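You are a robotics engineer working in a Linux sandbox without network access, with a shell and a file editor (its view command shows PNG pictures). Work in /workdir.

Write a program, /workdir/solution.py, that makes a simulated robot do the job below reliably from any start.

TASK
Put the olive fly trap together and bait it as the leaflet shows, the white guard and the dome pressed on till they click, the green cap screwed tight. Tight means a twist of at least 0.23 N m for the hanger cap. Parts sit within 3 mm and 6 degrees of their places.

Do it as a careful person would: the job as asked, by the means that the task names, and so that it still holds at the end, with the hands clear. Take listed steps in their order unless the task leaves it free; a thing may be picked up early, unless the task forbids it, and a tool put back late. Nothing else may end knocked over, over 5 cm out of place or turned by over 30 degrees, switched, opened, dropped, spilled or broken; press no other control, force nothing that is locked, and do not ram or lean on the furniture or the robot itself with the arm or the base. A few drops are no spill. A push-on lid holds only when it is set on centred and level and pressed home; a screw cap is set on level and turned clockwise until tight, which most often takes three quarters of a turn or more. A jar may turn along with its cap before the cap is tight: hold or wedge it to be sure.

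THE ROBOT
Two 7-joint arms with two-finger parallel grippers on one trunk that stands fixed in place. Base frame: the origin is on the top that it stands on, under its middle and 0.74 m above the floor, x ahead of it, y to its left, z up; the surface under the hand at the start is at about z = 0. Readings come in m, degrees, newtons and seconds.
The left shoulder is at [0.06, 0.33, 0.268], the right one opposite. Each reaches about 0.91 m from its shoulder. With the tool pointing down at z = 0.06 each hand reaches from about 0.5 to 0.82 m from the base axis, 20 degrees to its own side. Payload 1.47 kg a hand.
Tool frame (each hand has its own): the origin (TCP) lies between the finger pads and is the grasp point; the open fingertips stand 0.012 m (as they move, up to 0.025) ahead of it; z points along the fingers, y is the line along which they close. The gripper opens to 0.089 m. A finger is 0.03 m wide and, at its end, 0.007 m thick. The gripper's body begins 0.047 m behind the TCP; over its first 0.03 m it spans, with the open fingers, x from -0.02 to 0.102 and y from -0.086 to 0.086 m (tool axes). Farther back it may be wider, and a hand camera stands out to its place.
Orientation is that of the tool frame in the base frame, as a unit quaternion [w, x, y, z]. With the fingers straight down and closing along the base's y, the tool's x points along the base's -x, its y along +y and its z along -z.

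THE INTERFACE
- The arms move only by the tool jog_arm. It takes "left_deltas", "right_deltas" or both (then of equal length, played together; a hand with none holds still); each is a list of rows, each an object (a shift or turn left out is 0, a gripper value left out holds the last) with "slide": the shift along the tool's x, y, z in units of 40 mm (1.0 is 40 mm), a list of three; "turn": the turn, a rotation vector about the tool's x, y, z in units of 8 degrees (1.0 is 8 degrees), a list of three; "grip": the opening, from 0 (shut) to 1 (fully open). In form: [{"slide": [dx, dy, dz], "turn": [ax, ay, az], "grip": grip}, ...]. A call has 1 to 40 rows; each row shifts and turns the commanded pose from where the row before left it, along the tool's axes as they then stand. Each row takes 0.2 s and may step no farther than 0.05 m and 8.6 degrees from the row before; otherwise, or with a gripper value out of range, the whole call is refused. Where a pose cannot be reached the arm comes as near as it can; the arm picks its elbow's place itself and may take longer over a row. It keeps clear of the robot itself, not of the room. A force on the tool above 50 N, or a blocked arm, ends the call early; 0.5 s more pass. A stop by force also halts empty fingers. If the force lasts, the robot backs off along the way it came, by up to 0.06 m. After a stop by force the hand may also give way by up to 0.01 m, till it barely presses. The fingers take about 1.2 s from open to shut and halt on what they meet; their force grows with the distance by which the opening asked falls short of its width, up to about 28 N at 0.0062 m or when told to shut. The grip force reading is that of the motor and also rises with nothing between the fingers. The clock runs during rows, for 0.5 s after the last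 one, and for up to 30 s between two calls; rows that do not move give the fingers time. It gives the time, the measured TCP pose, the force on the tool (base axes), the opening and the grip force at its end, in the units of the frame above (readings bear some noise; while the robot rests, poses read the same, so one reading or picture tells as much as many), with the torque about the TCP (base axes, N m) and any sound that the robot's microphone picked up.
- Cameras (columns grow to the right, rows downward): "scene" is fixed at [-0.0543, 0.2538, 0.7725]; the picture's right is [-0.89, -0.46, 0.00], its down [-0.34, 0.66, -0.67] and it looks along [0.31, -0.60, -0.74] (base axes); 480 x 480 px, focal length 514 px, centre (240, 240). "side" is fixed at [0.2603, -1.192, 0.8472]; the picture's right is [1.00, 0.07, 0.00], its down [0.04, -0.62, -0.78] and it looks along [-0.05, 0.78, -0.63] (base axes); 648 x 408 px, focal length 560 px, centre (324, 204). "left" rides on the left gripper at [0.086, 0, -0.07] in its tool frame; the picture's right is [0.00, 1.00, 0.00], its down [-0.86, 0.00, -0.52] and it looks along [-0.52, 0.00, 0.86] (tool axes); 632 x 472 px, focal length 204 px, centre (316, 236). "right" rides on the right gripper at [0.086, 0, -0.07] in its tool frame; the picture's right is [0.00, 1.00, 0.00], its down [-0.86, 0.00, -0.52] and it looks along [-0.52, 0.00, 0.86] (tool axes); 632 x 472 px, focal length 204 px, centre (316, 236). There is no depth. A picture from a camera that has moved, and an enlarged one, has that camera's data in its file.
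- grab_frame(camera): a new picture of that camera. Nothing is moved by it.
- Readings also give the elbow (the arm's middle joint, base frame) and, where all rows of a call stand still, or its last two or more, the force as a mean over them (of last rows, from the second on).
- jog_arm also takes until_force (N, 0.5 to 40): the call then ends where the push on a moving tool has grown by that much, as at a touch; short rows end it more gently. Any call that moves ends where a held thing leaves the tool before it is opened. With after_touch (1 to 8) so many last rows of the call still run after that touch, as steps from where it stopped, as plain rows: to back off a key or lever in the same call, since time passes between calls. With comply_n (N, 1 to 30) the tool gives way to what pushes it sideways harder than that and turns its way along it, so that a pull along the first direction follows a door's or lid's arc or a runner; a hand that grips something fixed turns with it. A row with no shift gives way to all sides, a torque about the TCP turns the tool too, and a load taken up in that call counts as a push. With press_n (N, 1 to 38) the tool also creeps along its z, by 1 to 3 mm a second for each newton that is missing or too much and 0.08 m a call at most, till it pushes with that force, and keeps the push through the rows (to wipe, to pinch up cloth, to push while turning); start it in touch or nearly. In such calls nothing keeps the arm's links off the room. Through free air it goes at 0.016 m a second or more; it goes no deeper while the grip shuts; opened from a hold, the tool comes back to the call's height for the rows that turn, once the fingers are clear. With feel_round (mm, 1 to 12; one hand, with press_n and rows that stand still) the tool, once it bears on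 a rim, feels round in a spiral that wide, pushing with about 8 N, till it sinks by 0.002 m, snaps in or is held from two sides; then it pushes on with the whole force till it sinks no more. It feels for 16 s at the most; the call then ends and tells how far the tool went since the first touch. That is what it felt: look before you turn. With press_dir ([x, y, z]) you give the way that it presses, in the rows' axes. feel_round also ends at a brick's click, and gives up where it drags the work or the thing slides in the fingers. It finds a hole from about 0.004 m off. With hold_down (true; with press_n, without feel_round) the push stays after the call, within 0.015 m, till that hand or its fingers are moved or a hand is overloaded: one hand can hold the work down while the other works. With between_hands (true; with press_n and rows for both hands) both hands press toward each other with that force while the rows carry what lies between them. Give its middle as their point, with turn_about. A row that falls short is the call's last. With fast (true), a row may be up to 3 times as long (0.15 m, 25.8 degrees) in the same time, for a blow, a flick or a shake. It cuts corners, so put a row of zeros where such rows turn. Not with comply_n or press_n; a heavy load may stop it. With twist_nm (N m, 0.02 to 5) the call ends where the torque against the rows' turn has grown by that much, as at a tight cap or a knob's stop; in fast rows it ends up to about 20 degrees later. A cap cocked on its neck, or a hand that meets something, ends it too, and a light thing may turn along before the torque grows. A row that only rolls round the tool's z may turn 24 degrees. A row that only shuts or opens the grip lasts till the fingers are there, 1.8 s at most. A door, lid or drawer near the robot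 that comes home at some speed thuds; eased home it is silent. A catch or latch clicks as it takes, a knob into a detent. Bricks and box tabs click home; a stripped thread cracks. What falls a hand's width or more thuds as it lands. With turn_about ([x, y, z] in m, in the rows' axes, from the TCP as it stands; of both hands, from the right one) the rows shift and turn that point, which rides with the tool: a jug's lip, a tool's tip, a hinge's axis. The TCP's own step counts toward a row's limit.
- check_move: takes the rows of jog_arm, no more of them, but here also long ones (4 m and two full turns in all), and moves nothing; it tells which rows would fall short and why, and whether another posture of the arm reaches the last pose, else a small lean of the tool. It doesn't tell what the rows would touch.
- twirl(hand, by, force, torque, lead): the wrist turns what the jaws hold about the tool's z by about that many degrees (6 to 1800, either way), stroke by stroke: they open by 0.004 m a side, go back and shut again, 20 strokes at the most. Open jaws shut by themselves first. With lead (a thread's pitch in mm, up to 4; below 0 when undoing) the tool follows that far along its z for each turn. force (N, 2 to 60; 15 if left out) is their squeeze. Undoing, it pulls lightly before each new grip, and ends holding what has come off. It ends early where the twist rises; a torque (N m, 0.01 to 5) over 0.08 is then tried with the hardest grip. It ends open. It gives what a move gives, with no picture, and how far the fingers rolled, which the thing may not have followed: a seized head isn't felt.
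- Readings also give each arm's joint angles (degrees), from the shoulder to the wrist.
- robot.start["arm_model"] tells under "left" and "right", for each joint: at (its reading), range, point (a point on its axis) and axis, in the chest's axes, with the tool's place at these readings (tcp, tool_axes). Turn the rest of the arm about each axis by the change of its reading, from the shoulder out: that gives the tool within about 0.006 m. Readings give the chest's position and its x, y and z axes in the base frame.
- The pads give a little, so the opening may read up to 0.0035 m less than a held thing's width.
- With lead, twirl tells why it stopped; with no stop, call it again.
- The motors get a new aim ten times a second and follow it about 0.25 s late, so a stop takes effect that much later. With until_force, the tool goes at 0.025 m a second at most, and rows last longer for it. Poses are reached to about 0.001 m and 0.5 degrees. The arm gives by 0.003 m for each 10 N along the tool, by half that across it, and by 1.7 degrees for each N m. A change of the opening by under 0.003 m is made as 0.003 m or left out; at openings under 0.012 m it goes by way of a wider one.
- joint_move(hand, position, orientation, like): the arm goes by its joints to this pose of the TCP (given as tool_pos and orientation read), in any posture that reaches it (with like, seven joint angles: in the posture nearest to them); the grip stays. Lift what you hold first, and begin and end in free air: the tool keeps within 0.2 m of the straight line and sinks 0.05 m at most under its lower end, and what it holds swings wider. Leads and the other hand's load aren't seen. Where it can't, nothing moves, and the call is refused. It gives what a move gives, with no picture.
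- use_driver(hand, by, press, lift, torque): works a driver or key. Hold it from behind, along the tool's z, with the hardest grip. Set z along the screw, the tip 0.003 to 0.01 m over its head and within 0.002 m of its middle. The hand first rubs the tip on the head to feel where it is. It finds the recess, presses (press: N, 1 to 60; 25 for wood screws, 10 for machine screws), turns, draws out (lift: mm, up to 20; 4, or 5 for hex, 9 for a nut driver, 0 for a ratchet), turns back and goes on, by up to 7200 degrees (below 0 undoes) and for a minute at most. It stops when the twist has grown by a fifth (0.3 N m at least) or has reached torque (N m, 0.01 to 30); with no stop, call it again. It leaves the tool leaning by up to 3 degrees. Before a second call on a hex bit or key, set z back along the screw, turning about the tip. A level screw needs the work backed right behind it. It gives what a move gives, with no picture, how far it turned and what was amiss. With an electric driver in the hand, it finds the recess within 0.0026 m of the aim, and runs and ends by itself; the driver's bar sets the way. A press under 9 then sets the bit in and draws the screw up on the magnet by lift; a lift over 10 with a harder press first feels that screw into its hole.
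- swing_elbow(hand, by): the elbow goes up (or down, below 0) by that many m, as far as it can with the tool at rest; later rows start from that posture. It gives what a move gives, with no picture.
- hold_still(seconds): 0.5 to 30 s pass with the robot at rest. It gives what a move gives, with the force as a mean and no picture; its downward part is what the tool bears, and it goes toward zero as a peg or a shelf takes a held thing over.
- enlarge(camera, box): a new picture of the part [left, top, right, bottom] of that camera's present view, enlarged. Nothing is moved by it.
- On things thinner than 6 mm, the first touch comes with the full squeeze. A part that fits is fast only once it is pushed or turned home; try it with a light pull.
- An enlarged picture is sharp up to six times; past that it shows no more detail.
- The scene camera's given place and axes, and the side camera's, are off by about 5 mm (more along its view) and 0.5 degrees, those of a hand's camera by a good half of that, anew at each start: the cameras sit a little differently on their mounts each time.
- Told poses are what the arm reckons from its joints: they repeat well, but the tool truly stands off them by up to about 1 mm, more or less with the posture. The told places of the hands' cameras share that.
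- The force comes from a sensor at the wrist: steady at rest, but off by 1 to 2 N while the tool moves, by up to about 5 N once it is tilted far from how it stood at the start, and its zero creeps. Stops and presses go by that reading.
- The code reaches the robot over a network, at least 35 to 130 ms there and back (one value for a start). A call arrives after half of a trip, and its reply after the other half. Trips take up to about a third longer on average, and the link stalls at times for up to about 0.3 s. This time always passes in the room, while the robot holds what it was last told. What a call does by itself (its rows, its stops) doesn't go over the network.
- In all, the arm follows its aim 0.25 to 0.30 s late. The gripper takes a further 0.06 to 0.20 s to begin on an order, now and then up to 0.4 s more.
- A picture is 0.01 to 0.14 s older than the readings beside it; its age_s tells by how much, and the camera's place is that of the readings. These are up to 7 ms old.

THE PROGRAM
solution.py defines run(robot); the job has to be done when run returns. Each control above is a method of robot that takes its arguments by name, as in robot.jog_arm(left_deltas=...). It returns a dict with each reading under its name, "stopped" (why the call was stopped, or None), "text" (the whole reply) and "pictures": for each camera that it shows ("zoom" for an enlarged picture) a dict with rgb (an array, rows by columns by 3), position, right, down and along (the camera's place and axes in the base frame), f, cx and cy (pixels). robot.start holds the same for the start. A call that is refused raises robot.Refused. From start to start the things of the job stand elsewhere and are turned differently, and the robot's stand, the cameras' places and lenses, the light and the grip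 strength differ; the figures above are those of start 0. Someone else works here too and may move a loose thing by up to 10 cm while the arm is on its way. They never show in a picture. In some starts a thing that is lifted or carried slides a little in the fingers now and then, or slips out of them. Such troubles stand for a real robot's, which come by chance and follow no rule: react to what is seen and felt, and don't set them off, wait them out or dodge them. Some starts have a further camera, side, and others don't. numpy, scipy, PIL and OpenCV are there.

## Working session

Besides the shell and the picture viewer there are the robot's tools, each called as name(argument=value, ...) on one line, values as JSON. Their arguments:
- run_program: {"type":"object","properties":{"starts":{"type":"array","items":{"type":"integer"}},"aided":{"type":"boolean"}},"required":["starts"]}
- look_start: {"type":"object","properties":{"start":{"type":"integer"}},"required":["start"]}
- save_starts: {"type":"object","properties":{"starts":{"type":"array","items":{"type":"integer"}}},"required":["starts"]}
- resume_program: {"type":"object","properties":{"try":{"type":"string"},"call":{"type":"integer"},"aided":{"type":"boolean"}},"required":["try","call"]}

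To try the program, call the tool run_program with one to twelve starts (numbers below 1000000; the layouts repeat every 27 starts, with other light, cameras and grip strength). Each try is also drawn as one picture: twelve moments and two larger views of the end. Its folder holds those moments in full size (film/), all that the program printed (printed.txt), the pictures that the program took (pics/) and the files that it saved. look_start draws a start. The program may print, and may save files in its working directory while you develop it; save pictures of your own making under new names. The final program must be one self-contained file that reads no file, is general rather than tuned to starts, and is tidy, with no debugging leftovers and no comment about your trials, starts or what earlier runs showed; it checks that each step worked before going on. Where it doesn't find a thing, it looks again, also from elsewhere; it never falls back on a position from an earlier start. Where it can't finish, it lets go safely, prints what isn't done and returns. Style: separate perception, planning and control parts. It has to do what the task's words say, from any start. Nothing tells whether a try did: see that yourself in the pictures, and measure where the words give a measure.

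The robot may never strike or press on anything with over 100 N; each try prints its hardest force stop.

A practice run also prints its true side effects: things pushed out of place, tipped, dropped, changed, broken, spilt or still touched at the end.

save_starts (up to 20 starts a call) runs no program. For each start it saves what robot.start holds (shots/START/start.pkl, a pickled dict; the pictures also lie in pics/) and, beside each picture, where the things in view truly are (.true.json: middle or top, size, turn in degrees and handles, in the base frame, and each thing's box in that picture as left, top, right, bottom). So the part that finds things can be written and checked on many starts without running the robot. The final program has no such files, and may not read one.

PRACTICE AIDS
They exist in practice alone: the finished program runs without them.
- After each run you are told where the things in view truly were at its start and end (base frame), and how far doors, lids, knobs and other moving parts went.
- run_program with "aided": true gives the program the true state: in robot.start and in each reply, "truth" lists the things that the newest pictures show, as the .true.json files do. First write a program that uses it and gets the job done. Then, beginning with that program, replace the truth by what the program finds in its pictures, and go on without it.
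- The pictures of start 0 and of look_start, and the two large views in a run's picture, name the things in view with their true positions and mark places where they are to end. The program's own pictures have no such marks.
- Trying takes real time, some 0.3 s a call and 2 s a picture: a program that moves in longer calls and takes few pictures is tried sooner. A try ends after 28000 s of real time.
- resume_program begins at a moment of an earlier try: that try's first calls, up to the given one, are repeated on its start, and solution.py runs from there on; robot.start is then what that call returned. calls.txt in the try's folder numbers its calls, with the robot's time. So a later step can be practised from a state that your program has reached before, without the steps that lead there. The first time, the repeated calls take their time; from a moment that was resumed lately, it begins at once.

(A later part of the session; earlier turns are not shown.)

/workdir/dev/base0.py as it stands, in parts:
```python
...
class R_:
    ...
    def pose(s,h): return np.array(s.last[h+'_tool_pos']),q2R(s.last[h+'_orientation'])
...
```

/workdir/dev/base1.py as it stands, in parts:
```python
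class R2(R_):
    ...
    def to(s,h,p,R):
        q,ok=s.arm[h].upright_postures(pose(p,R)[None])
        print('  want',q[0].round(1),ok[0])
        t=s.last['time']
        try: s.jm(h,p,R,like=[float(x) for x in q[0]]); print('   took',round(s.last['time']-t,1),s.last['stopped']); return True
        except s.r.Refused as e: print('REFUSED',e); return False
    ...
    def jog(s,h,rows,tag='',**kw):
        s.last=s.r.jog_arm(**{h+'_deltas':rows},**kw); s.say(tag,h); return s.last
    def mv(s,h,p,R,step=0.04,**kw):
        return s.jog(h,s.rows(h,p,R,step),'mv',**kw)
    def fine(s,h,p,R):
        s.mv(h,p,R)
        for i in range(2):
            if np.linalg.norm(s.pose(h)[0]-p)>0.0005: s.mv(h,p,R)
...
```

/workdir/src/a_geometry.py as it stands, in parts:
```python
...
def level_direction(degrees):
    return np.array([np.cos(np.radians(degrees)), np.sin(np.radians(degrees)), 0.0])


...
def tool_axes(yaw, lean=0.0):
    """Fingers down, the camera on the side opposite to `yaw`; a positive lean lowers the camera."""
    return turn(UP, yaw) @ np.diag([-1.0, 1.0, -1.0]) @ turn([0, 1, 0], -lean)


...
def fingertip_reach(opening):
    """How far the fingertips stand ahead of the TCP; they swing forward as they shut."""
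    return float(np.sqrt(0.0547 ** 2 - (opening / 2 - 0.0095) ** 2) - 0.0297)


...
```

```bash
cd /workdir; ls; ls runs dev src; cat src/a_geometry.py
```

```text
dev
mont.py
pics
rect.py
runs
shots
show.sh
solution.py
src
start0
t1.py
tru.py
v
dev:
base0.py
base1.py
e1.py
e2.py
e3.py
e4.py
e5.py
e6.py
e7.py
e8.py

runs:
002_start0
003_start0
004_start2
005_start2
006_start2
007_start2
008_start0
009_start0
010_start0
011_start0
012_start0
013_start0

src:
a_geometry.py
"""Puts the olive fly trap together: tablets, bee guard, dome, lure cage, scent lure, hanger cap.

Parts of this file: geometry (what the things and the robot look like), perception (where
things are), planning (how to get there), control (moving and feeling), and the job itself.
Lengths are in metres and angles in degrees unless a name says otherwise.
"""
import cv2
import numpy as np
from scipy import ndimage
from scipy.spatial.transform import Rotation

# ======================================================================================
# Geometry
# ======================================================================================

HANDS = ("left", "right")
UP = np.array([0.0, 0.0, 1.0])
FULL_OPENING = 0.089
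HAND_CAMERA = np.array([0.086, 0.0, -0.07])


class Trouble(Exception):
    """A step could not be done."""


def unit(v):
    v = np.asarray(v, float)
    return v / np.maximum(np.linalg.norm(v, axis=-1, keepdims=True), 1e-12)


def turn(axis, degrees):
    return Rotation.from_rotvec(unit(axis) * np.radians(degrees)).as_matrix()


def angle_between(a, b):
    return float(np.degrees(np.arccos(np.clip(unit(a) @ unit(b), -1.0, 1.0))))


def wrap(degrees, period=360.0):
    return (degrees + period / 2) % period - period / 2


def heading(v):
    return float(np.degrees(np.arctan2(v[1], v[0])))


def level_direction(degrees):
    return np.array([np.cos(np.radians(degrees)), np.sin(np.radians(degrees)), 0.0])


def pose(position, axes):
    frame = np.eye(4)
    frame[:3, :3], frame[:3, 3] = axes, position
    return frame


def carry(frame, points):
    return np.asarray(points) @ frame[:3, :3].T + frame[:3, 3]


def shifted(frame, shift):
    return pose(frame[:3, 3] + shift, frame[:3, :3])


def tool_axes(yaw, lean=0.0):
    """Fingers down, the camera on the side opposite to `yaw`; a positive lean lowers the camera."""
    return turn(UP, yaw) @ np.diag([-1.0, 1.0, -1.0]) @ turn([0, 1, 0], -lean)


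def axes_along(axis):
    """Some right-handed axes whose z is `axis`."""
    z = unit(axis)
    x = unit(np.cross([0.0, 1.0, 0.0] if abs(z[1]) < 0.8 else [1.0, 0.0, 0.0], z))
    return np.column_stack([x, np.cross(z, x), z])


def fingertip_reach(opening):
    """How far the fingertips stand ahead of the TCP; they swing forward as they shut."""
    return float(np.sqrt(0.0547 ** 2 - (opening / 2 - 0.0095) ** 2) - 0.0297)


def gripper_spheres(opening):
    """The gripper as spheres (x, y, z, radius) in the tool frame."""
    tip, half = fingertip_reach(opening), opening / 2
    spheres = []
    for side in (-1, 1):
        spheres += [(x, side * (half + 0.0033), tip - z, 0.0035)
                    for x in (-0.0125, -0.004, 0.004, 0.0125) for z in (0.0035, 0.012, 0.022, 0.035)]
        spheres += [(x, side * (half + 0.008), tip - z, 0.005) for x in (-0.004, 0.004) for z in (0.014, 0.024, 0.034)]
        spheres += [(0, side * (half + 0.010), tip - 0.048, 0.014), (0, side * (half + 0.025), tip - 0.062, 0.013),
                    (0, side * (0.044 + 0.72 * half), -0.050 - 0.45 * half, 0.012)]
        spheres += [(0.005, side * 0.026, -0.075, 0.030), (0.005, side * 0.020, -0.108, 0.036)]
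    spheres += [(0.005, 0, -0.075, 0.028), (0, 0, -0.145, 0.045), (-0.043, 0, -0.093, 0.021), (-0.043, 0, -0.115, 0.021),
                (0.092, 0, -0.083, 0.021), (0.062, 0, -0.108, 0.014)]
    return np.array(spheres)


class Arm:
    """Kinematics of one arm, for many postures at once."""

    def __init__(self, model, chest):
        self.at = np.array(model["at"], float)
        self.low, self.high = np.array(model["range"], float).T
        self.points = carry(chest, model["point"])
        self.axes = unit(np.array(model["axis"]) @ chest[:3, :3].T)
        x, _, z = np.array(model["tool_axes"]) @ chest[:3, :3].T
        y = unit(np.cross(z, x))
        self.tool = pose(carry(chest, model["tcp"]), np.column_stack([np.cross(y, unit(z)), y, unit(z)]))
        self.shoulder = self.points[0]
        self.sense = float(np.sign(self.axes[0, 2]))
        self._skew = np.array([np.cross(np.eye(3), axis) for axis in self.axes])
        self._links, self._centres, self.radii = self._link_spheres()

    def _link_spheres(self):
        p, a = self.points, self.sense * self.axes
        forearm = unit(a[4] * np.sign(a[4] @ (p[4] - p[3])))
        tool_z = self.tool[:3, 2]
        table = [(0, p[0] - 0.09 * UP, 0.050), (0, p[0] - 0.03 * UP - 0.02 * a[1], 0.058), (0, p[0] - 0.015 * a[1], 0.058),
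                 (1, p[0] + 0.06 * a[1], 0.058), (1, 0.7 * p[0] + 0.3 * p[2] + 0.05 * a[1], 0.055),
                 (1, 0.45 * p[0] + 0.55 * p[2] + 0.01 * a[1], 0.052), (2, 0.2 * p[0] + 0.8 * p[2], 0.055),
                 (2, p[3] + 0.01 * a[3], 0.058), (3, p[3] - 0.06 * a[3], 0.055),
                 (3, p[4] - 0.27 * forearm - 0.04 * a[3], 0.060), (3, p[4] - 0.21 * forearm, 0.052),
                 (4, p[4] - 0.14 * forearm, 0.052), (4, p[4] - 0.07 * forearm, 0.065),
                 (4, p[4] + 0.04 * a[5], 0.052), (4, p[4] - 0.04 * a[5], 0.052),
                 (5, p[6] - 0.095 * tool_z, 0.050), (5, p[6] - 0.04 * tool_z, 0.046)]
        links, centres, radii = zip(*table)
        return np.array(links), np.array(centres), np.array(radii)

    def _chain(self, postures):
        angles = np.radians(np.atleast_2d(postures) - self.at)[..., None, None]
        turns = np.eye(3) + np.sin(angles) * self._skew + (1 - np.cos(angles)) * (self._skew @ self._skew)
        chain = np.tile(np.eye(4), turns.shape[:2] + (1, 1))
        chain[..., :3, :3] = turns
        chain[..., :3, 3] = self.points - np.einsum("njab,jb->nja", turns, self.points)
        for joint in range(1, 7):
            chain[:, joint] = chain[:, joint - 1] @ chain[:, joint]
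        return chain

    def tool_poses(self, postures):
        return self._chain(postures)[:, 6] @ self.tool

    def link_centres(self, postures):
        chain = self._chain(postures)[:, self._links]
        return np.einsum("nkab,kb->nka", chain[..., :3, :3], self._centres) + chain[..., :3, 3]

    def solve(self, goals, seeds, rounds=30):
        """Postures near the seeds that reach the goals, and whether each does. Joint 3 is kept still."""
        q = np.array(np.broadcast_to(seeds, (len(goals), 7)), float)
        weights = np.array([1, 1, 0.02, 1, 1, 1, 1.0])
        for _ in range(rounds + 1):
            chain = self._chain(q)
            tool = chain[:, 6] @ self.tool
            shift = goals[:, :3, 3] - tool[:, :3, 3]
            twist = Rotation.from_matrix(goals[:, :3, :3] @ tool[:, :3, :3].transpose(0, 2, 1)).as_rotvec()
            error = np.concatenate([shift, 0.2 * twist], axis=1)
            reached = np.linalg.norm(error, axis=1) < 3e-4
            if reached.all():
                break
            axes = np.einsum("njab,jb->nja", chain[..., :3, :3], self.axes)
            points = np.einsum("njab,jb->nja", chain[..., :3, :3], self.points) + chain[..., :3, 3]
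            slopes = np.concatenate([np.cross(axes, tool[:, None, :3, 3] - points), 0.2 * axes], axis=2) * weights[:, None]
            normal = slopes.transpose(0, 2, 1) @ slopes + 1e-4 * np.eye(6)
            step = np.degrees(weights * (slopes @ np.linalg.solve(normal, error[..., None]))[..., 0])
            q += step * np.minimum(1.0, 25.0 / np.maximum(np.abs(step).max(axis=1, keepdims=True), 1e-9))
        return q, reached

    def upright_postures(self, goals):
        """Postures with the elbow on top that reach the goals, and whether each does."""
        wrists = goals[:, :3, 3] - 0.25 * goals[:, :3, 2] - self.shoulder
        seeds = np.tile([0.0, -30.0, 0.0, 125.0, 0.0, 85.0, 0.0], (len(goals), 1))
        seeds[:, 0] = self.sense * np.degrees(np.arctan2(wrists[:, 1], wrists[:, 0]))
        offset = self.tool_poses(seeds)[:, :3, :3].transpose(0, 2, 1) @ goals[:, :3, :3]
        roll = np.degrees(np.arctan2(offset[:, 1, 0] - offset[:, 0, 1], offset[:, 0, 0] + offset[:, 1, 1]))
        seeds[:, 6] = roll * np.sign(self.axes[6] @ self.tool[:3, 2])
        q, reached = self.solve(goals, seeds, rounds=40)
        q[:, [0, 4, 6]] = wrap(q[:, [0, 4, 6]])
        return q, reached

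    def slack(self, postures):
        """The least distance of each joint from the ends of its range."""
        return np.minimum(postures - self.low, self.high - postures)
```

```bash
cd /workdir; cat dev/base0.py dev/base1.py; echo -------; cat dev/e6.py; echo ------; cat dev/e7.py; echo -----; cat dev/e8.py; cat show.sh mont.py rect.py tru.py
```

```text
import numpy as np, time, pickle
from scipy.spatial.transform import Rotation as Rot
def q2R(q): return Rot.from_quat([q[1],q[2],q[3],q[0]]).as_matrix()
def R2q(R):
    q=Rot.from_matrix(R).as_quat(); return [float(q[3]),float(q[0]),float(q[1]),float(q[2])]
DOWN=np.diag([-1.,1,-1])
def Rz(a): return Rot.from_euler('z',a,degrees=True).as_matrix()
def Ry(a): return Rot.from_euler('y',a,degrees=True).as_matrix()
def down(yaw,tilt=0): return Rz(yaw)@DOWN@Ry(tilt)
class R_:
    def __init__(s,robot):
        s.r=robot; s.last=robot.start
    def pose(s,h): return np.array(s.last[h+'_tool_pos']),q2R(s.last[h+'_orientation'])
    def rows(s,h,p,R,step=0.04,grip=None):
        p0,R0=s.pose(h); p=np.array(p,float)
        rv=Rot.from_matrix(R0.T@R).as_rotvec()
        n=int(max(1,np.ceil(np.linalg.norm(p-p0)/step),np.ceil(np.degrees(np.linalg.norm(rv))/8)))
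        rows=[]
        for i in range(n):
            Ri=R0@Rot.from_rotvec(rv*i/n).as_matrix()
            row={'slide':list(map(float,Ri.T@(p-p0)/n/0.04)),'turn':list(map(float,np.degrees(rv)/n/8))}
            if grip is not None: row['grip']=grip
            rows.append(row)
        return rows
    def go(s,h,p,R,step=0.04,grip=None,**kw):
        t=time.time()
        s.last=s.r.jog_arm(**{h+'_deltas':s.rows(h,p,R,step,grip)},**kw)
        print('go',h,np.round(p,4),'->',s.last[h+'_tool_pos'],s.last['stopped'],s.last[h+'_force'],s.last[h+'_width'],list(s.last.get('pictures',{})),round(time.time()-t,2))
        return s.last
    def grip(s,h,g):
        s.last=s.r.jog_arm(**{h+'_deltas':[{'grip':g}]}); print('grip',h,g,s.last[h+'_width'],s.last[h+'_grasp_force'],s.last[h+'_force']); return s.last
    def jm(s,h,p,R,like=None):
        kw={} if like is None else {'like':like}
        s.last=s.r.joint_move(hand=h,position=list(map(float,p)),orientation=R2q(R),**kw)
        print('jm',h,np.round(p,4),s.last[h+'_tool_pos'],s.last[h+'_joint angles']); return s.last
    def zoom(s,h,X,rad):
        p,R=s.pose(h); c=p+R@np.array([0.086,0,-0.07])
        al=R@np.array([-0.5166,0,0.8562]); dn=R@np.array([-0.8562,0,-0.5166]); rt=R[:,1]
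        d=np.array(X)-c; z=d@al; f=204
        u=316+f*(d@rt)/z; v=236+f*(d@dn)/z; hh=f*rad/z
        box=[max(0,u-hh*632/472),max(0,v-hh),min(632,u+hh*632/472),min(472,v+hh)]
        r=s.r.enlarge(camera=h,box=[int(b) for b in box]); print('zoom',np.round(box),r['text']); return r
def lookpose(X,yaw,dist,elev):
    # camera centre looks at X from elevation elev
    R=down(yaw,31.1-(90-elev))
    al=R@np.array([-0.5166,0,0.8562])
    return np.array(X)-al*dist-R@np.array([0.086,0,-0.07]),R
class R2(R_):
    def __init__(s,robot):
        super().__init__(robot); st=robot.start
        s.arm={h:Arm(st['arm_model'][h],pose(st['chest position'],np.array(st['chest axes']).T)) for h in HANDS}
    def to(s,h,p,R):
        q,ok=s.arm[h].upright_postures(pose(p,R)[None])
        print('  want',q[0].round(1),ok[0])
        t=s.last['time']
        try: s.jm(h,p,R,like=[float(x) for x in q[0]]); print('   took',round(s.last['time']-t,1),s.last['stopped']); return True
        except s.r.Refused as e: print('REFUSED',e); return False
    def say(s,tag,h):
        L=s.last; extra={k:v for k,v in L.items() if not k.startswith(('stopped','left_','right_','chest','left joints','right joints')) and k not in('text','time','truth','pictures','stopped')}
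        print(tag,L[h+'_tool_pos'],'F',L[h+'_force'],'T',L[h+'_ft_torque'],'w',L[h+'_width'],L[h+'_grasp_force'],'q7',L[h+'_joint angles'][6],str(L['stopped'])[:70],extra)
    def jog(s,h,rows,tag='',**kw):
        s.last=s.r.jog_arm(**{h+'_deltas':rows},**kw); s.say(tag,h); return s.last
    def mv(s,h,p,R,step=0.04,**kw):
        return s.jog(h,s.rows(h,p,R,step),'mv',**kw)
    def fine(s,h,p,R):
        s.mv(h,p,R)
        for i in range(2):
            if np.linalg.norm(s.pose(h)[0]-p)>0.0005: s.mv(h,p,R)
    def truth(s,cam='scene'):
        o=s.r.grab_frame(camera=cam)
        for t in o['truth']:
            if 'box' not in t['name'] and 'leaf' not in t['name']: print('    ',t['name'],t['centre'],t['yaw'],t['tilt'],t['foot_top_z'])
        return o['truth']
-------
def run(robot):
    r=R2(robot)
    B=np.array([0.275,-0.156,0]); 
    def tr():
        for t in r.truth()+r.truth('side'):
            if t['name']=='fly trap base': B[:2]=t['centre'][:2]
    def pick(h,c,yaw,w,tipz,off=0,hz=0.2):
        R=tool_axes(yaw); p=np.array([c[0],c[1],tipz+fingertip_reach(w)])+R[:,0]*off
        assert r.to(h,[p[0],p[1],hz],R); r.jog(h,[{'grip':min(1,(w+0.02)/0.089)}]); r.mv(h,p+[0,0,0.03],R); r.zoom(h,p-[0,0,0.02],0.06); r.fine(h,p,R); r.jog(h,[{'grip':0}],'shut'); r.zoom(h,p-[0,0,0.02],0.04); r.mv(h,[p[0],p[1],hz],R); return p[2]
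    def place(h,c,yaw,z,off=0,hz=0.2,over=0.015,f=4):
        R=tool_axes(yaw); p=np.array([c[0],c[1],z])+R[:,0]*off
        assert r.to(h,[p[0],p[1],hz],R); r.fine(h,p+[0,0,over],R); r.zoom(h,p+[0,0,-0.03],0.07); r.mv(h,p-[0,0,0.012],R,step=0.002,until_force=f); print('expected z',z); return p,R
    def rel(h,w,hz=0.2):
        r.jog(h,[{'grip':(w)/0.089}],'open'); p,R=r.pose(h); r.mv(h,[p[0],p[1],hz],R); r.zoom(h,B+[0,0,0.05],0.08)
    r.to('left',[0.3,0.2,0.3],tool_axes(135))
    h='right'
    r.to(h,[0.3,-0.3,0.3],tool_axes(180))
    z=pick(h,[0.157,-0.182],230,0.021,0.013,0.0045); place(h,B+0.041*level_direction(190),190,z+0.003,0.0045); rel(h,0.025)
    tr()
    z=pick(h,[0.2,-0.392],156,0.021,0.013,-0.0045); place(h,B+0.041*level_direction(10),190,z+0.003,-0.0045); rel(h,0.025)
    r.to('right',[0.3,-0.5,0.3],tool_axes(150))
    tr()
    h='left'
    z=pick(h,[0.274,-0.001],90,0.042,0.003); p,R=place(h,B,90,z+0.033)
    tr()
    for i in range(8): r.jog(h,[{'slide':[0,0,1.5/40]}],'push')
    rel(h,0.055); 
    r.to(h,[0.3,0.3,0.3],tool_axes(135)); tr()
    h='right'
    z=pick(h,[0.332,-0.349],200,0.0386,0.092,hz=0.22); p,R=place(h,B,200,z+0.035,hz=0.22)
    tr()
    for i in range(10): r.jog(h,[{'slide':[0,0,1.5/40]}],'push')
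    rel(h,0.055,0.25); 
    r.to('right',[0.3,-0.5,0.3],tool_axes(150)); tr()
    h='left'
    z=pick(h,[0.411,-0.123],45,0.026,0.038,hz=0.26); place(h,B,90,z+0.142-0.0335,hz=0.26,over=0.04); rel(h,0.035,0.26); tr()
    z=pick(h,[0.354,-0.051],45,0.016,0.043,hz=0.28); place(h,B,90,z+0.142-0.0335+0.003,hz=0.28,over=0.05); rel(h,0.025,0.28); 
    r.to(h,[0.3,0.3,0.3],tool_axes(135)); tr()
    h='right'
    a=level_direction(7); C=np.array([0.251,-0.485,0.025])-a*0.011
    R=tool_axes(187,45); p=C-R[:,2]*0.010+[0,0,0.002]
    r.to(h,p+[0,0,0.15],R); r.jog(h,[{'grip':0.8}]); r.mv(h,p+[0,0,0.04],R); r.mv(h,p,R,step=0.005,until_force=4); r.jog(h,[{'grip':0}],'shut'); r.mv(h,p+[0,0,0.1],R)
    R=tool_axes(187,-45); r.mv(h,[0.38,-0.4,0.13],R); r.mv(h,[0.38,-0.4,0.05],R); r.mv(h,[0.38,-0.4,0.01],R,step=0.002,until_force=4);r.zoom(h,r.pose(h)[0],0.05); rel(h,0.07)
    c=[t for t in r.truth()+r.truth('side') if t['name']=='hanger cap'][0]['centre']
    z=pick(h,c,180,0.05,0.020,hz=0.27); place(h,B,180,z+0.142-0.017,hz=0.27,over=0.045); tr()
------
def run(robot):
    r=R2(robot)
    B=np.array([0.272,-0.148,0]); P={}
    def tr():
        for t in r.truth()+r.truth('side'):
            P[t['name']]=t['centre']
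            if t['name']=='fly trap base': B[:2]=t['centre'][:2]
    def pick(h,name,yaw,w,tipz,off=0,hz=0.2):
        for k in range(3):
            c=P[name]
            R=tool_axes(yaw); p=np.array([c[0],c[1],tipz+fingertip_reach(w)])+R[:,0]*off
            assert r.to(h,[p[0],p[1],hz],R); r.jog(h,[{'grip':min(1,(w+0.02)/0.089)}]); r.mv(h,p+[0,0,0.035],R); r.zoom(h,p-[0,0,0.02],0.06)
            for t in r.truth(h): P[t['name']]=t['centre']
            if P[name]==c: break
            print('MOVED'); r.mv(h,[p[0],p[1],hz],R)
        r.fine(h,p,R); r.jog(h,[{'grip':0}],'shut'); r.zoom(h,p-[0,0,0.02],0.04 if w!=0.0386 else 0.1); r.mv(h,[p[0],p[1],hz],R); return p[2]
    def place(h,c,yaw,z,off=0,hz=0.2,over=0.015,f=4):
        R=tool_axes(yaw); p=np.array([c[0],c[1],z])+R[:,0]*off
        assert r.to(h,[p[0],p[1],hz],R); r.fine(h,p+[0,0,over],R); r.zoom(h,p+[0,0,-0.03],0.07 if over>0.015 else 0.11); r.mv(h,p-[0,0,0.012],R,step=0.002,until_force=f); print('expected z',z); return p,R
    def rel(h,w,hz=0.2):
        r.jog(h,[{'grip':(w)/0.089}],'open'); p,R=r.pose(h); r.mv(h,[p[0],p[1],hz],R); r.zoom(h,B+[0,0,0.05],0.08)
    h='left'
    def push(h,w):
        p,R=r.pose(h); r.jog(h,[{'grip':0.06/0.089}],'open'); r.mv(h,p+[0,0,0.03],R); r.jog(h,[{'grip':w/0.089}],'narrow'); r.mv(h,p-[0,0,0.02],R,step=0.002,until_force=3)
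        for f in (10,16,22,28,33,37):
            o=r.jog(h,[{'slide':[0,0,1.5/40]}]*24,'push %d'%f,until_force=f)
            if 'heard' in o: break
        p,R=r.pose(h); r.mv(h,p+[0,0,0.01],R)
    push(h,0.02)
    rel(h,0.055); 
    r.to(h,[0.3,0.3,0.3],tool_axes(135)); tr()
    h='right'
    z=pick(h,'trap dome',200,0.0386,0.092,hz=0.22); p,R=place(h,B,200,z+0.035,hz=0.22)
    push(h,0.02)
    rel(h,0.055,0.25); 
    r.to('right',[0.3,-0.5,0.3],tool_axes(150)); tr()
    h='left'
    z=pick(h,'lure cage',45,0.026,0.038,hz=0.26); place(h,B,90,z+0.142-0.0335,hz=0.26,over=0.04); rel(h,0.035,0.26); tr()
    z=pick(h,'scent lure',45,0.016,0.043,hz=0.28); place(h,B,90,z+0.142-0.0335+0.003,hz=0.28,over=0.05); rel(h,0.025,0.28); 
    r.to(h,[0.3,0.3,0.3],tool_axes(135)); tr()
    h='right'
    a=level_direction(7); C=np.array([0.251,-0.485,0.025])-a*0.011
    R=tool_axes(187,45); p=C-R[:,2]*0.010+[0,0,0.002]
    r.to(h,p+[0,0,0.15],R); r.jog(h,[{'grip':0.8}]); r.mv(h,p+[0,0,0.04],R); r.mv(h,p,R,step=0.005,until_force=4); r.jog(h,[{'grip':0}],'shut'); r.mv(h,p+[0,0,0.1],R)
    R=tool_axes(187,-45); r.mv(h,[0.38,-0.4,0.13],R); r.mv(h,[0.38,-0.4,0.05],R); r.mv(h,[0.38,-0.4,0.01],R,step=0.002,until_force=4);r.zoom(h,r.pose(h)[0],0.05); rel(h,0.07)
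    tr()
    z=pick(h,'hanger cap',250,0.05,0.020,hz=0.27); place(h,B,300,z+0.142-0.017,hz=0.27,over=0.045); tr()
-----
def run(robot):
    r=R2(robot); h='right'
    def tr():
        for t in robot.grab_frame(camera='scene')['truth']:
            if t['name'] in('fly trap base','trap dome','hanger cap','lure cage'): print('  ==',t['name'],t['centre'],t['yaw'],t['tilt'],t['foot_top_z'],end='')
        print()
    r.jog(h,[{'slide':[0,0,2/40]}],'bear')
    for k in range(4):
        for i in range(8):
            o=r.jog(h,[{'turn':[0,0,1.5],'slide':[0,0,0.1/40]}]*2+[{}]*2,'turn')
            if i%4==3: tr()
        r.jog(h,[{'grip':0.06/0.089}],'open')
        r.jog(h,[{'turn':[0,0,-3]}]*8,'back')
        r.jog(h,[{'grip':0}],'shut')
cut -c1-${2:-190} $1/printed.txt | grep -v -e '^chest' -e '^zoom' -e want -e took -e '^jm' -e '^mv.*None {}' -e '^ \[' | awk '!/^     / || !seen[$0]++'
import sys
from PIL import Image
def mont(files,out,cols=2,w=None):
    ims=[Image.open(f).convert('RGB') if isinstance(f,str) else f for f in files]
    if w: ims=[m.resize((w,int(m.height*w/m.width)),Image.LANCZOS) for m in ims]
    W=max(m.width for m in ims); H=max(m.height for m in ims)
    rows=(len(ims)+cols-1)//cols
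    o=Image.new('RGB',(W*cols,H*rows))
    for i,m in enumerate(ims): o.paste(m,((i%cols)*W,(i//cols)*H))
    o.save(out)
if __name__=='__main__':
    mont(sys.argv[4:],sys.argv[1],int(sys.argv[2]),int(sys.argv[3]) or None)
import numpy as np, json, cv2
from PIL import Image, ImageDraw
def load(f):
    c=json.load(open(f[:-4]+'.json')); c={k:(np.array(v) if isinstance(v,list) else v) for k,v in c.items()}
    c['rgb']=np.array(Image.open(f).convert('RGB')); return c
def proj(c,X):
    d=X-c['position']; z=d@c['along']
    return np.stack([c['cx']+c['f']*(d@c['right'])/z,c['cy']+c['f']*(d@c['down'])/z],-1)
def rect(c,O,U,V,ur,vr,s,grid=10):
    us=np.arange(ur[0]*s,ur[1]*s)/s; vs=np.arange(vr[0]*s,vr[1]*s)[::-1]/s
    X=np.array(O)+us[None,:,None]*np.array(U)/1000+vs[:,None,None]*np.array(V)/1000
    p=(proj(c,X)-0.5).astype(np.float32)
    im=Image.fromarray(cv2.remap(c['rgb'],p[...,0],p[...,1],cv2.INTER_CUBIC))
    d=ImageDraw.Draw(im,'RGBA')
    for u in range(int(np.ceil(ur[0]/grid))*grid,ur[1],grid):
        x=(u-ur[0])*s; d.line([x,0,x,im.height],fill=(0,200,255,70)); d.text((x+1,0),str(u),fill=(255,0,0,255))
    for v in range(int(np.ceil(vr[0]/grid))*grid,vr[1],grid):
        y=im.height-1-(v-vr[0])*s; d.line([0,y,im.width,y],fill=(0,200,255,70)); d.text((0,y-10),str(v),fill=(255,0,0,255))
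    return im
import json,glob,pickle,sys
def truth(s):
    d={}
    for f in glob.glob(f'shots/{s}/pics/*.true.json'):
        for t in json.load(open(f))['things']:
            d[(t['name'],tuple(t['centre']))]=t
    return sorted(d.values(),key=lambda t:t['name'])
if __name__=='__main__':
  for s in range(14):
    st=pickle.load(open(f'shots/{s}/start.pkl','rb'))
    print('---',s,list(st['pictures']),st['left_tool_pos'],st['right_tool_pos'],st['chest position'],st['chest axes'][0])
    for t in truth(s):
        print('   ',t['name'],t['centre'],t['size'],t['yaw'],t['tilt'])
```

View /workdir/start0/pics/000_scene.png

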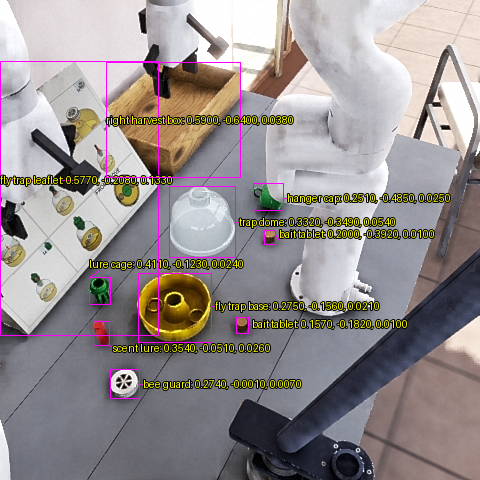

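View /workdir/start0/pics/000_side.png

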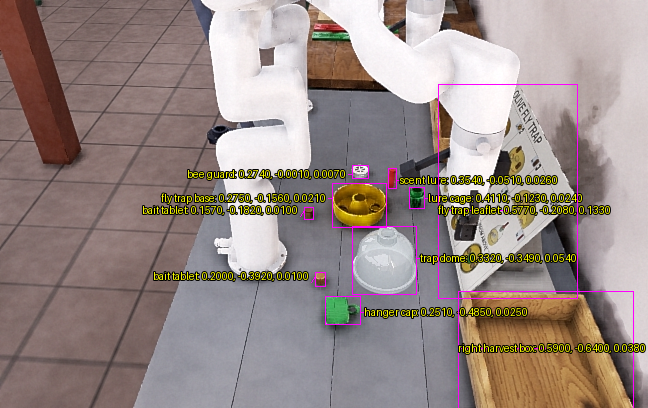

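```bash
cd /workdir; ./show.sh runs/010_start0 | head -60; echo ....; ./show.sh runs/012_start0 | tail -70; python tru.py | head -60
```

```text
....
--- 0 ['scene', 'right', 'left', 'side'] [0.3873, -0.058, 0.3049] [0.4397, -0.4661, 0.2576] [0.0, -0.0001, 0.2678] [1.0, -0.0004, 0.0]
    bait tablet [0.2, -0.392, 0.01] [0.021, 0.021, 0.02] 172.0 0
    bait tablet [0.157, -0.182, 0.01] [0.021, 0.021, 0.02] -30.0 0
    bee guard [0.274, -0.001, 0.007] [0.042, 0.042, 0.014] -111.0 0
    fly trap base [0.275, -0.156, 0.021] [0.126, 0.126, 0.042] -170.0 0
    fly trap leaflet [0.577, -0.208, 0.133] [0.42, 0.193, 0.265] -88.0 0
    hanger cap [0.251, -0.485, 0.025] [0.05, 0.05, 0.065] 7.0 90
    lure cage [0.411, -0.123, 0.024] [0.036, 0.036, 0.047] -59.0 0
    right harvest box [0.59, -0.64, 0.038] [0.36, 0.22, 0.075] -88.0 0
    scent lure [0.354, -0.051, 0.026] [0.016, 0.016, 0.052] 86.0 0
    trap dome [0.332, -0.349, 0.054] [0.136, 0.136, 0.108] 179.0 0
--- 1 ['scene', 'right', 'left', 'side'] [0.3641, 0.4814, 0.3426] [0.3899, 0.0352, 0.2918] [0.0001, 0.0001, 0.2679] [1.0, -0.0004, 0.0]
    bait tablet [0.233, 0.265, 0.01] [0.021, 0.021, 0.02] -92.0 0
    bait tablet [0.306, 0.483, 0.01] [0.021, 0.021, 0.02] 102.0 0
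    bee guard [0.334, 0.125, 0.007] [0.042, 0.042, 0.014] 169.0 0
    fly trap base [0.356, 0.278, 0.021] [0.126, 0.126, 0.042] -134.0 0
    fly trap leaflet [0.59, 0.181, 0.133] [0.42, 0.193, 0.265] -84.0 0
    hanger cap [0.266, -0.22, 0.025] [0.05, 0.05, 0.065] 12.0 90
    left harvest box [0.59, 0.64, 0.038] [0.36, 0.22, 0.075] -92.0 0
    lure cage [0.359, 0.535, 0.024] [0.036, 0.036, 0.047] 123.0 0
    right harvest box [0.59, -0.24, 0.038] [0.36, 0.22, 0.075] -88.0 0
    scent lure [0.234, 0.152, 0.026] [0.016, 0.016, 0.052] 109.0 0
    trap dome [0.126, 0.118, 0.054] [0.136, 0.136, 0.108] -176.0 0
--- 2 ['scene', 'right', 'left', 'side'] [0.3734, 0.118, 0.3539] [0.3527, -0.1702, 0.3451] [-0.0001, 0.0, 0.2681] [1.0, 0.0, 0.0]
    bait tablet [0.056, -0.231, 0.01] [0.021, 0.021, 0.02] -179.0 0
    bait tablet [0.441, 0.184, 0.01] [0.021, 0.021, 0.02] -138.0 0
    bee guard [0.344, 0.048, 0.007] [0.042, 0.042, 0.014] 87.0 0
    fly trap base [0.213, -0.051, 0.021] [0.126, 0.126, 0.042] 149.0 0
    fly trap leaflet [0.564, -0.119, 0.133] [0.42, 0.193, 0.265] -90.0 0
    hanger cap [0.234, -0.416, 0.025] [0.05, 0.05, 0.065] -145.0 90
    lure cage [0.292, 0.18, 0.024] [0.036, 0.036, 0.047] -49.0 0
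    scent lure [0.385, -0.045, 0.026] [0.016, 0.016, 0.052] 142.0 0
    trap dome [0.278, -0.249, 0.054] [0.136, 0.136, 0.108] -74.0 0
--- 3 ['scene', 'right', 'left', 'side'] [0.462, 0.0264, 0.2613] [0.4619, -0.4649, 0.2528] [-0.0002, -0.0, 0.2682] [1.0, -0.0004, 0.0]
    bait tablet [0.392, -0.047, 0.01] [0.021, 0.021, 0.02] -161.0 0
    bait tablet [0.159, -0.112, 0.01] [0.021, 0.021, 0.02] 118.0 0
    bee guard [0.252, 0.174, 0.007] [0.042, 0.042, 0.014] -153.0 0
    fly trap base [0.284, 0.044, 0.021] [0.126, 0.126, 0.042] -174.0 0
    fly trap leaflet [0.556, 0.014, 0.133] [0.42, 0.193, 0.265] -90.0 0
    hanger cap [0.084, -0.078, 0.025] [0.05, 0.05, 0.065] -73.0 90
    lure cage [0.156, 0.096, 0.024] [0.036, 0.036, 0.047] -170.0 0
    right harvest box [0.59, -0.44, 0.038] [0.36, 0.22, 0.075] -88.0 0
    scent lure [0.213, -0.052, 0.026] [0.016, 0.016, 0.052] -45.0 0
    trap dome [0.221, -0.323, 0.054] [0.136, 0.136, 0.108] -17.0 0
--- 4 ['scene', 'right', 'left', 'side'] [0.3869, 0.0639, 0.2878] [0.3897, -0.3205, 0.2813] [-0.0001, -0.0, 0.268] [1.0, -0.0004, 0.0]
    bait tablet [0.388, -0.102, 0.01] [0.021, 0.021, 0.02] 7.0 0
    bait tablet [0.205, 0.099, 0.01] [0.021, 0.021, 0.02] -21.0 0
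    bee guard [0.319, 0.046, 0.007] [0.042, 0.042, 0.014] 92.0 0
    fly trap base [0.226, -0.081, 0.021] [0.126, 0.126, 0.042] 178.0 0
    fly trap leaflet [0.556, -0.213, 0.133] [0.42, 0.193, 0.265] -83.0 0
    hanger cap [0.367, -0.486, 0.025] [0.05, 0.05, 0.065] -163.0 90
    left harvest box [0.59, 0.24, 0.038] [0.36, 0.22, 0.075] -92.0 0
    lure cage [0.149, -0.272, 0.024] [0.036, 0.036, 0.047] 3.0 0
    scent lure [0.116, -0.001, 0.026] [0.016, 0.016, 0.052] 35.0 0
    trap dome [0.317, -0.281, 0.054] [0.136, 0.136, 0.108] -80.0 0
--- 5 ['scene', 'right', 'left', 'side'] [0.4022, 0.2298, 0.3204] [0.3838, -0.0764, 0.3186] [0.0, -0.0, 0.2681] [1.0, -0.0004, 0.0]
    bait tablet [0.179, 0.145, 0.01] [0.021, 0.021, 0.02] 30.0 0
    bait tablet [0.419, 0.224, 0.01] [0.021, 0.021, 0.02] -7.0 0
    bee guard [0.381, 0.064, 0.007] [0.042, 0.042, 0.014] 107.0 0
    fly trap base [0.189, 0.013, 0.021] [0.126, 0.126, 0.042] 173.0 0bash: ./show.sh: Permission denied
bash: ./show.sh: Permission denied
Exception ignored on flushing sys.stdout:
BrokenPipeError: [Errno 32] Broken pipe
```

```bash
cd /workdir; cat > dev/e9.py <<'EOF'
def run(robot):
    r=R2(robot)
    B=np.array([0.275,-0.156,0]); P={}
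    def tr():
        for t in robot.grab_frame(camera='scene')['truth']+robot.grab_frame(camera='side')['truth']:
            P[t['name']]=t['centre']
            if t['name']=='fly trap base': B[:2]=t['centre'][:2]
            if 'box' not in t['name'] and 'leaf' not in t['name']: print('    ',t['name'],t['centre'],t['yaw'],t['tilt'],t['foot_top_z'])
    def pick(h,name,yaw,w,tipz,off=0,hz=0.2):
        for k in range(3):
            c=P[name] if isinstance(name,str) else name
            R=tool_axes(yaw); p=np.array([c[0],c[1],tipz+fingertip_reach(w)])+R[:,0]*off
            assert r.to(h,[p[0],p[1],hz],R); r.jog(h,[{'grip':min(1,(w+0.02)/0.089)}]); r.mv(h,p+[0,0,0.05],R)
            if not isinstance(name,str): break
            for t in robot.grab_frame(camera=h)['truth']: P[t['name']]=t['centre']
            if P[name]==c: break
            print('MOVED'); r.mv(h,[p[0],p[1],hz],R)
        r.fine(h,p,R); r.jog(h,[{'grip':0}],'shut'); r.mv(h,[p[0],p[1],hz],R); return p[2]
    def place(h,c,yaw,z,off=0,hz=0.2,over=0.015,f=4):
        R=tool_axes(yaw); p=np.array([c[0],c[1],z])+R[:,0]*off
        assert r.to(h,[p[0],p[1],hz],R); r.fine(h,p+[0,0,over],R); r.mv(h,p-[0,0,0.012],R,step=0.002,until_force=f); print('expected z',z); return p,R
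    def rel(h,w,hz=0.2):
        r.jog(h,[{'grip':(w)/0.089}],'open'); p,R=r.pose(h); r.mv(h,[p[0],p[1],hz],R)
    def push(h,w):
        p,R=r.pose(h); r.jog(h,[{'grip':0.06/0.089}],'open'); r.mv(h,p+[0,0,0.03],R); r.jog(h,[{'grip':w/0.089}],'narrow'); r.mv(h,p-[0,0,0.02],R,step=0.002,until_force=3)
        for f in (10,16,22,28,33,37):
            o=r.jog(h,[{'slide':[0,0,1.5/40]}]*24,'push %d'%f,until_force=f)
            if 'heard' in o: break
        p,R=r.pose(h); r.mv(h,p+[0,0,0.01],R)
    r.to('left',[0.3,0.2,0.3],tool_axes(135))
    h='right'
    r.to(h,[0.3,-0.3,0.3],tool_axes(180))
    z=pick(h,[0.157,-0.182],230,0.021,0.013,0.0045); place(h,B+0.041*level_direction(190),190,z+0.003,0.0045); rel(h,0.025)
    tr()
    z=pick(h,[0.2,-0.392],156,0.021,0.013,-0.0045); place(h,B+0.041*level_direction(10),190,z+0.003,-0.0045); rel(h,0.025)
    r.to('right',[0.3,-0.5,0.3],tool_axes(150))
    tr()
    h='left'
    z=pick(h,'bee guard',90,0.042,0.003); p,R=place(h,B,90,z+0.033)
    push(h,0.02)
    rel(h,0.055); 
    r.to(h,[0.3,0.3,0.3],tool_axes(135)); tr()
    h='right'
    z=pick(h,'trap dome',200,0.0386,0.092,hz=0.22); p,R=place(h,B,200,z+0.035,hz=0.22)
    push(h,0.02)
    rel(h,0.055,0.25); 
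    r.to('right',[0.3,-0.5,0.3],tool_axes(150)); tr()
    h='left'
    z=pick(h,'lure cage',45,0.026,0.038,hz=0.26); place(h,B,90,z+0.142-0.0335,hz=0.26,over=0.04); rel(h,0.035,0.26); tr()
    z=pick(h,'scent lure',45,0.016,0.043,hz=0.28); place(h,B,90,z+0.142-0.0335+0.003,hz=0.28,over=0.05); rel(h,0.025,0.28); 
    r.to(h,[0.3,0.3,0.3],tool_axes(135)); tr()
    h='right'
    a=level_direction(7); C=np.array(P['hanger cap'])-a*0.011
    R=tool_axes(187,45); p=C-R[:,2]*0.010+[0,0,0.002]
    r.to(h,p+[0,0,0.15],R); r.jog(h,[{'grip':0.8}]); r.mv(h,p+[0,0,0.04],R); r.mv(h,p,R,step=0.005,until_force=4); r.jog(h,[{'grip':0}],'shut'); r.mv(h,p+[0,0,0.1],R)
    R=tool_axes(187,-45); r.mv(h,[0.38,-0.4,0.13],R); r.mv(h,[0.38,-0.4,0.05],R); r.mv(h,[0.38,-0.4,0.01],R,step=0.002,until_force=4); rel(h,0.07)
    tr()
    z=pick(h,'hanger cap',250,0.05,0.020,hz=0.27); place(h,B,300,z+0.142-0.017,hz=0.27,over=0.045); tr()
EOF
cat src/a_geometry.py dev/base0.py dev/base1.py dev/e9.py > solution.py; chmod +x show.sh
```

```text
(no output)
```

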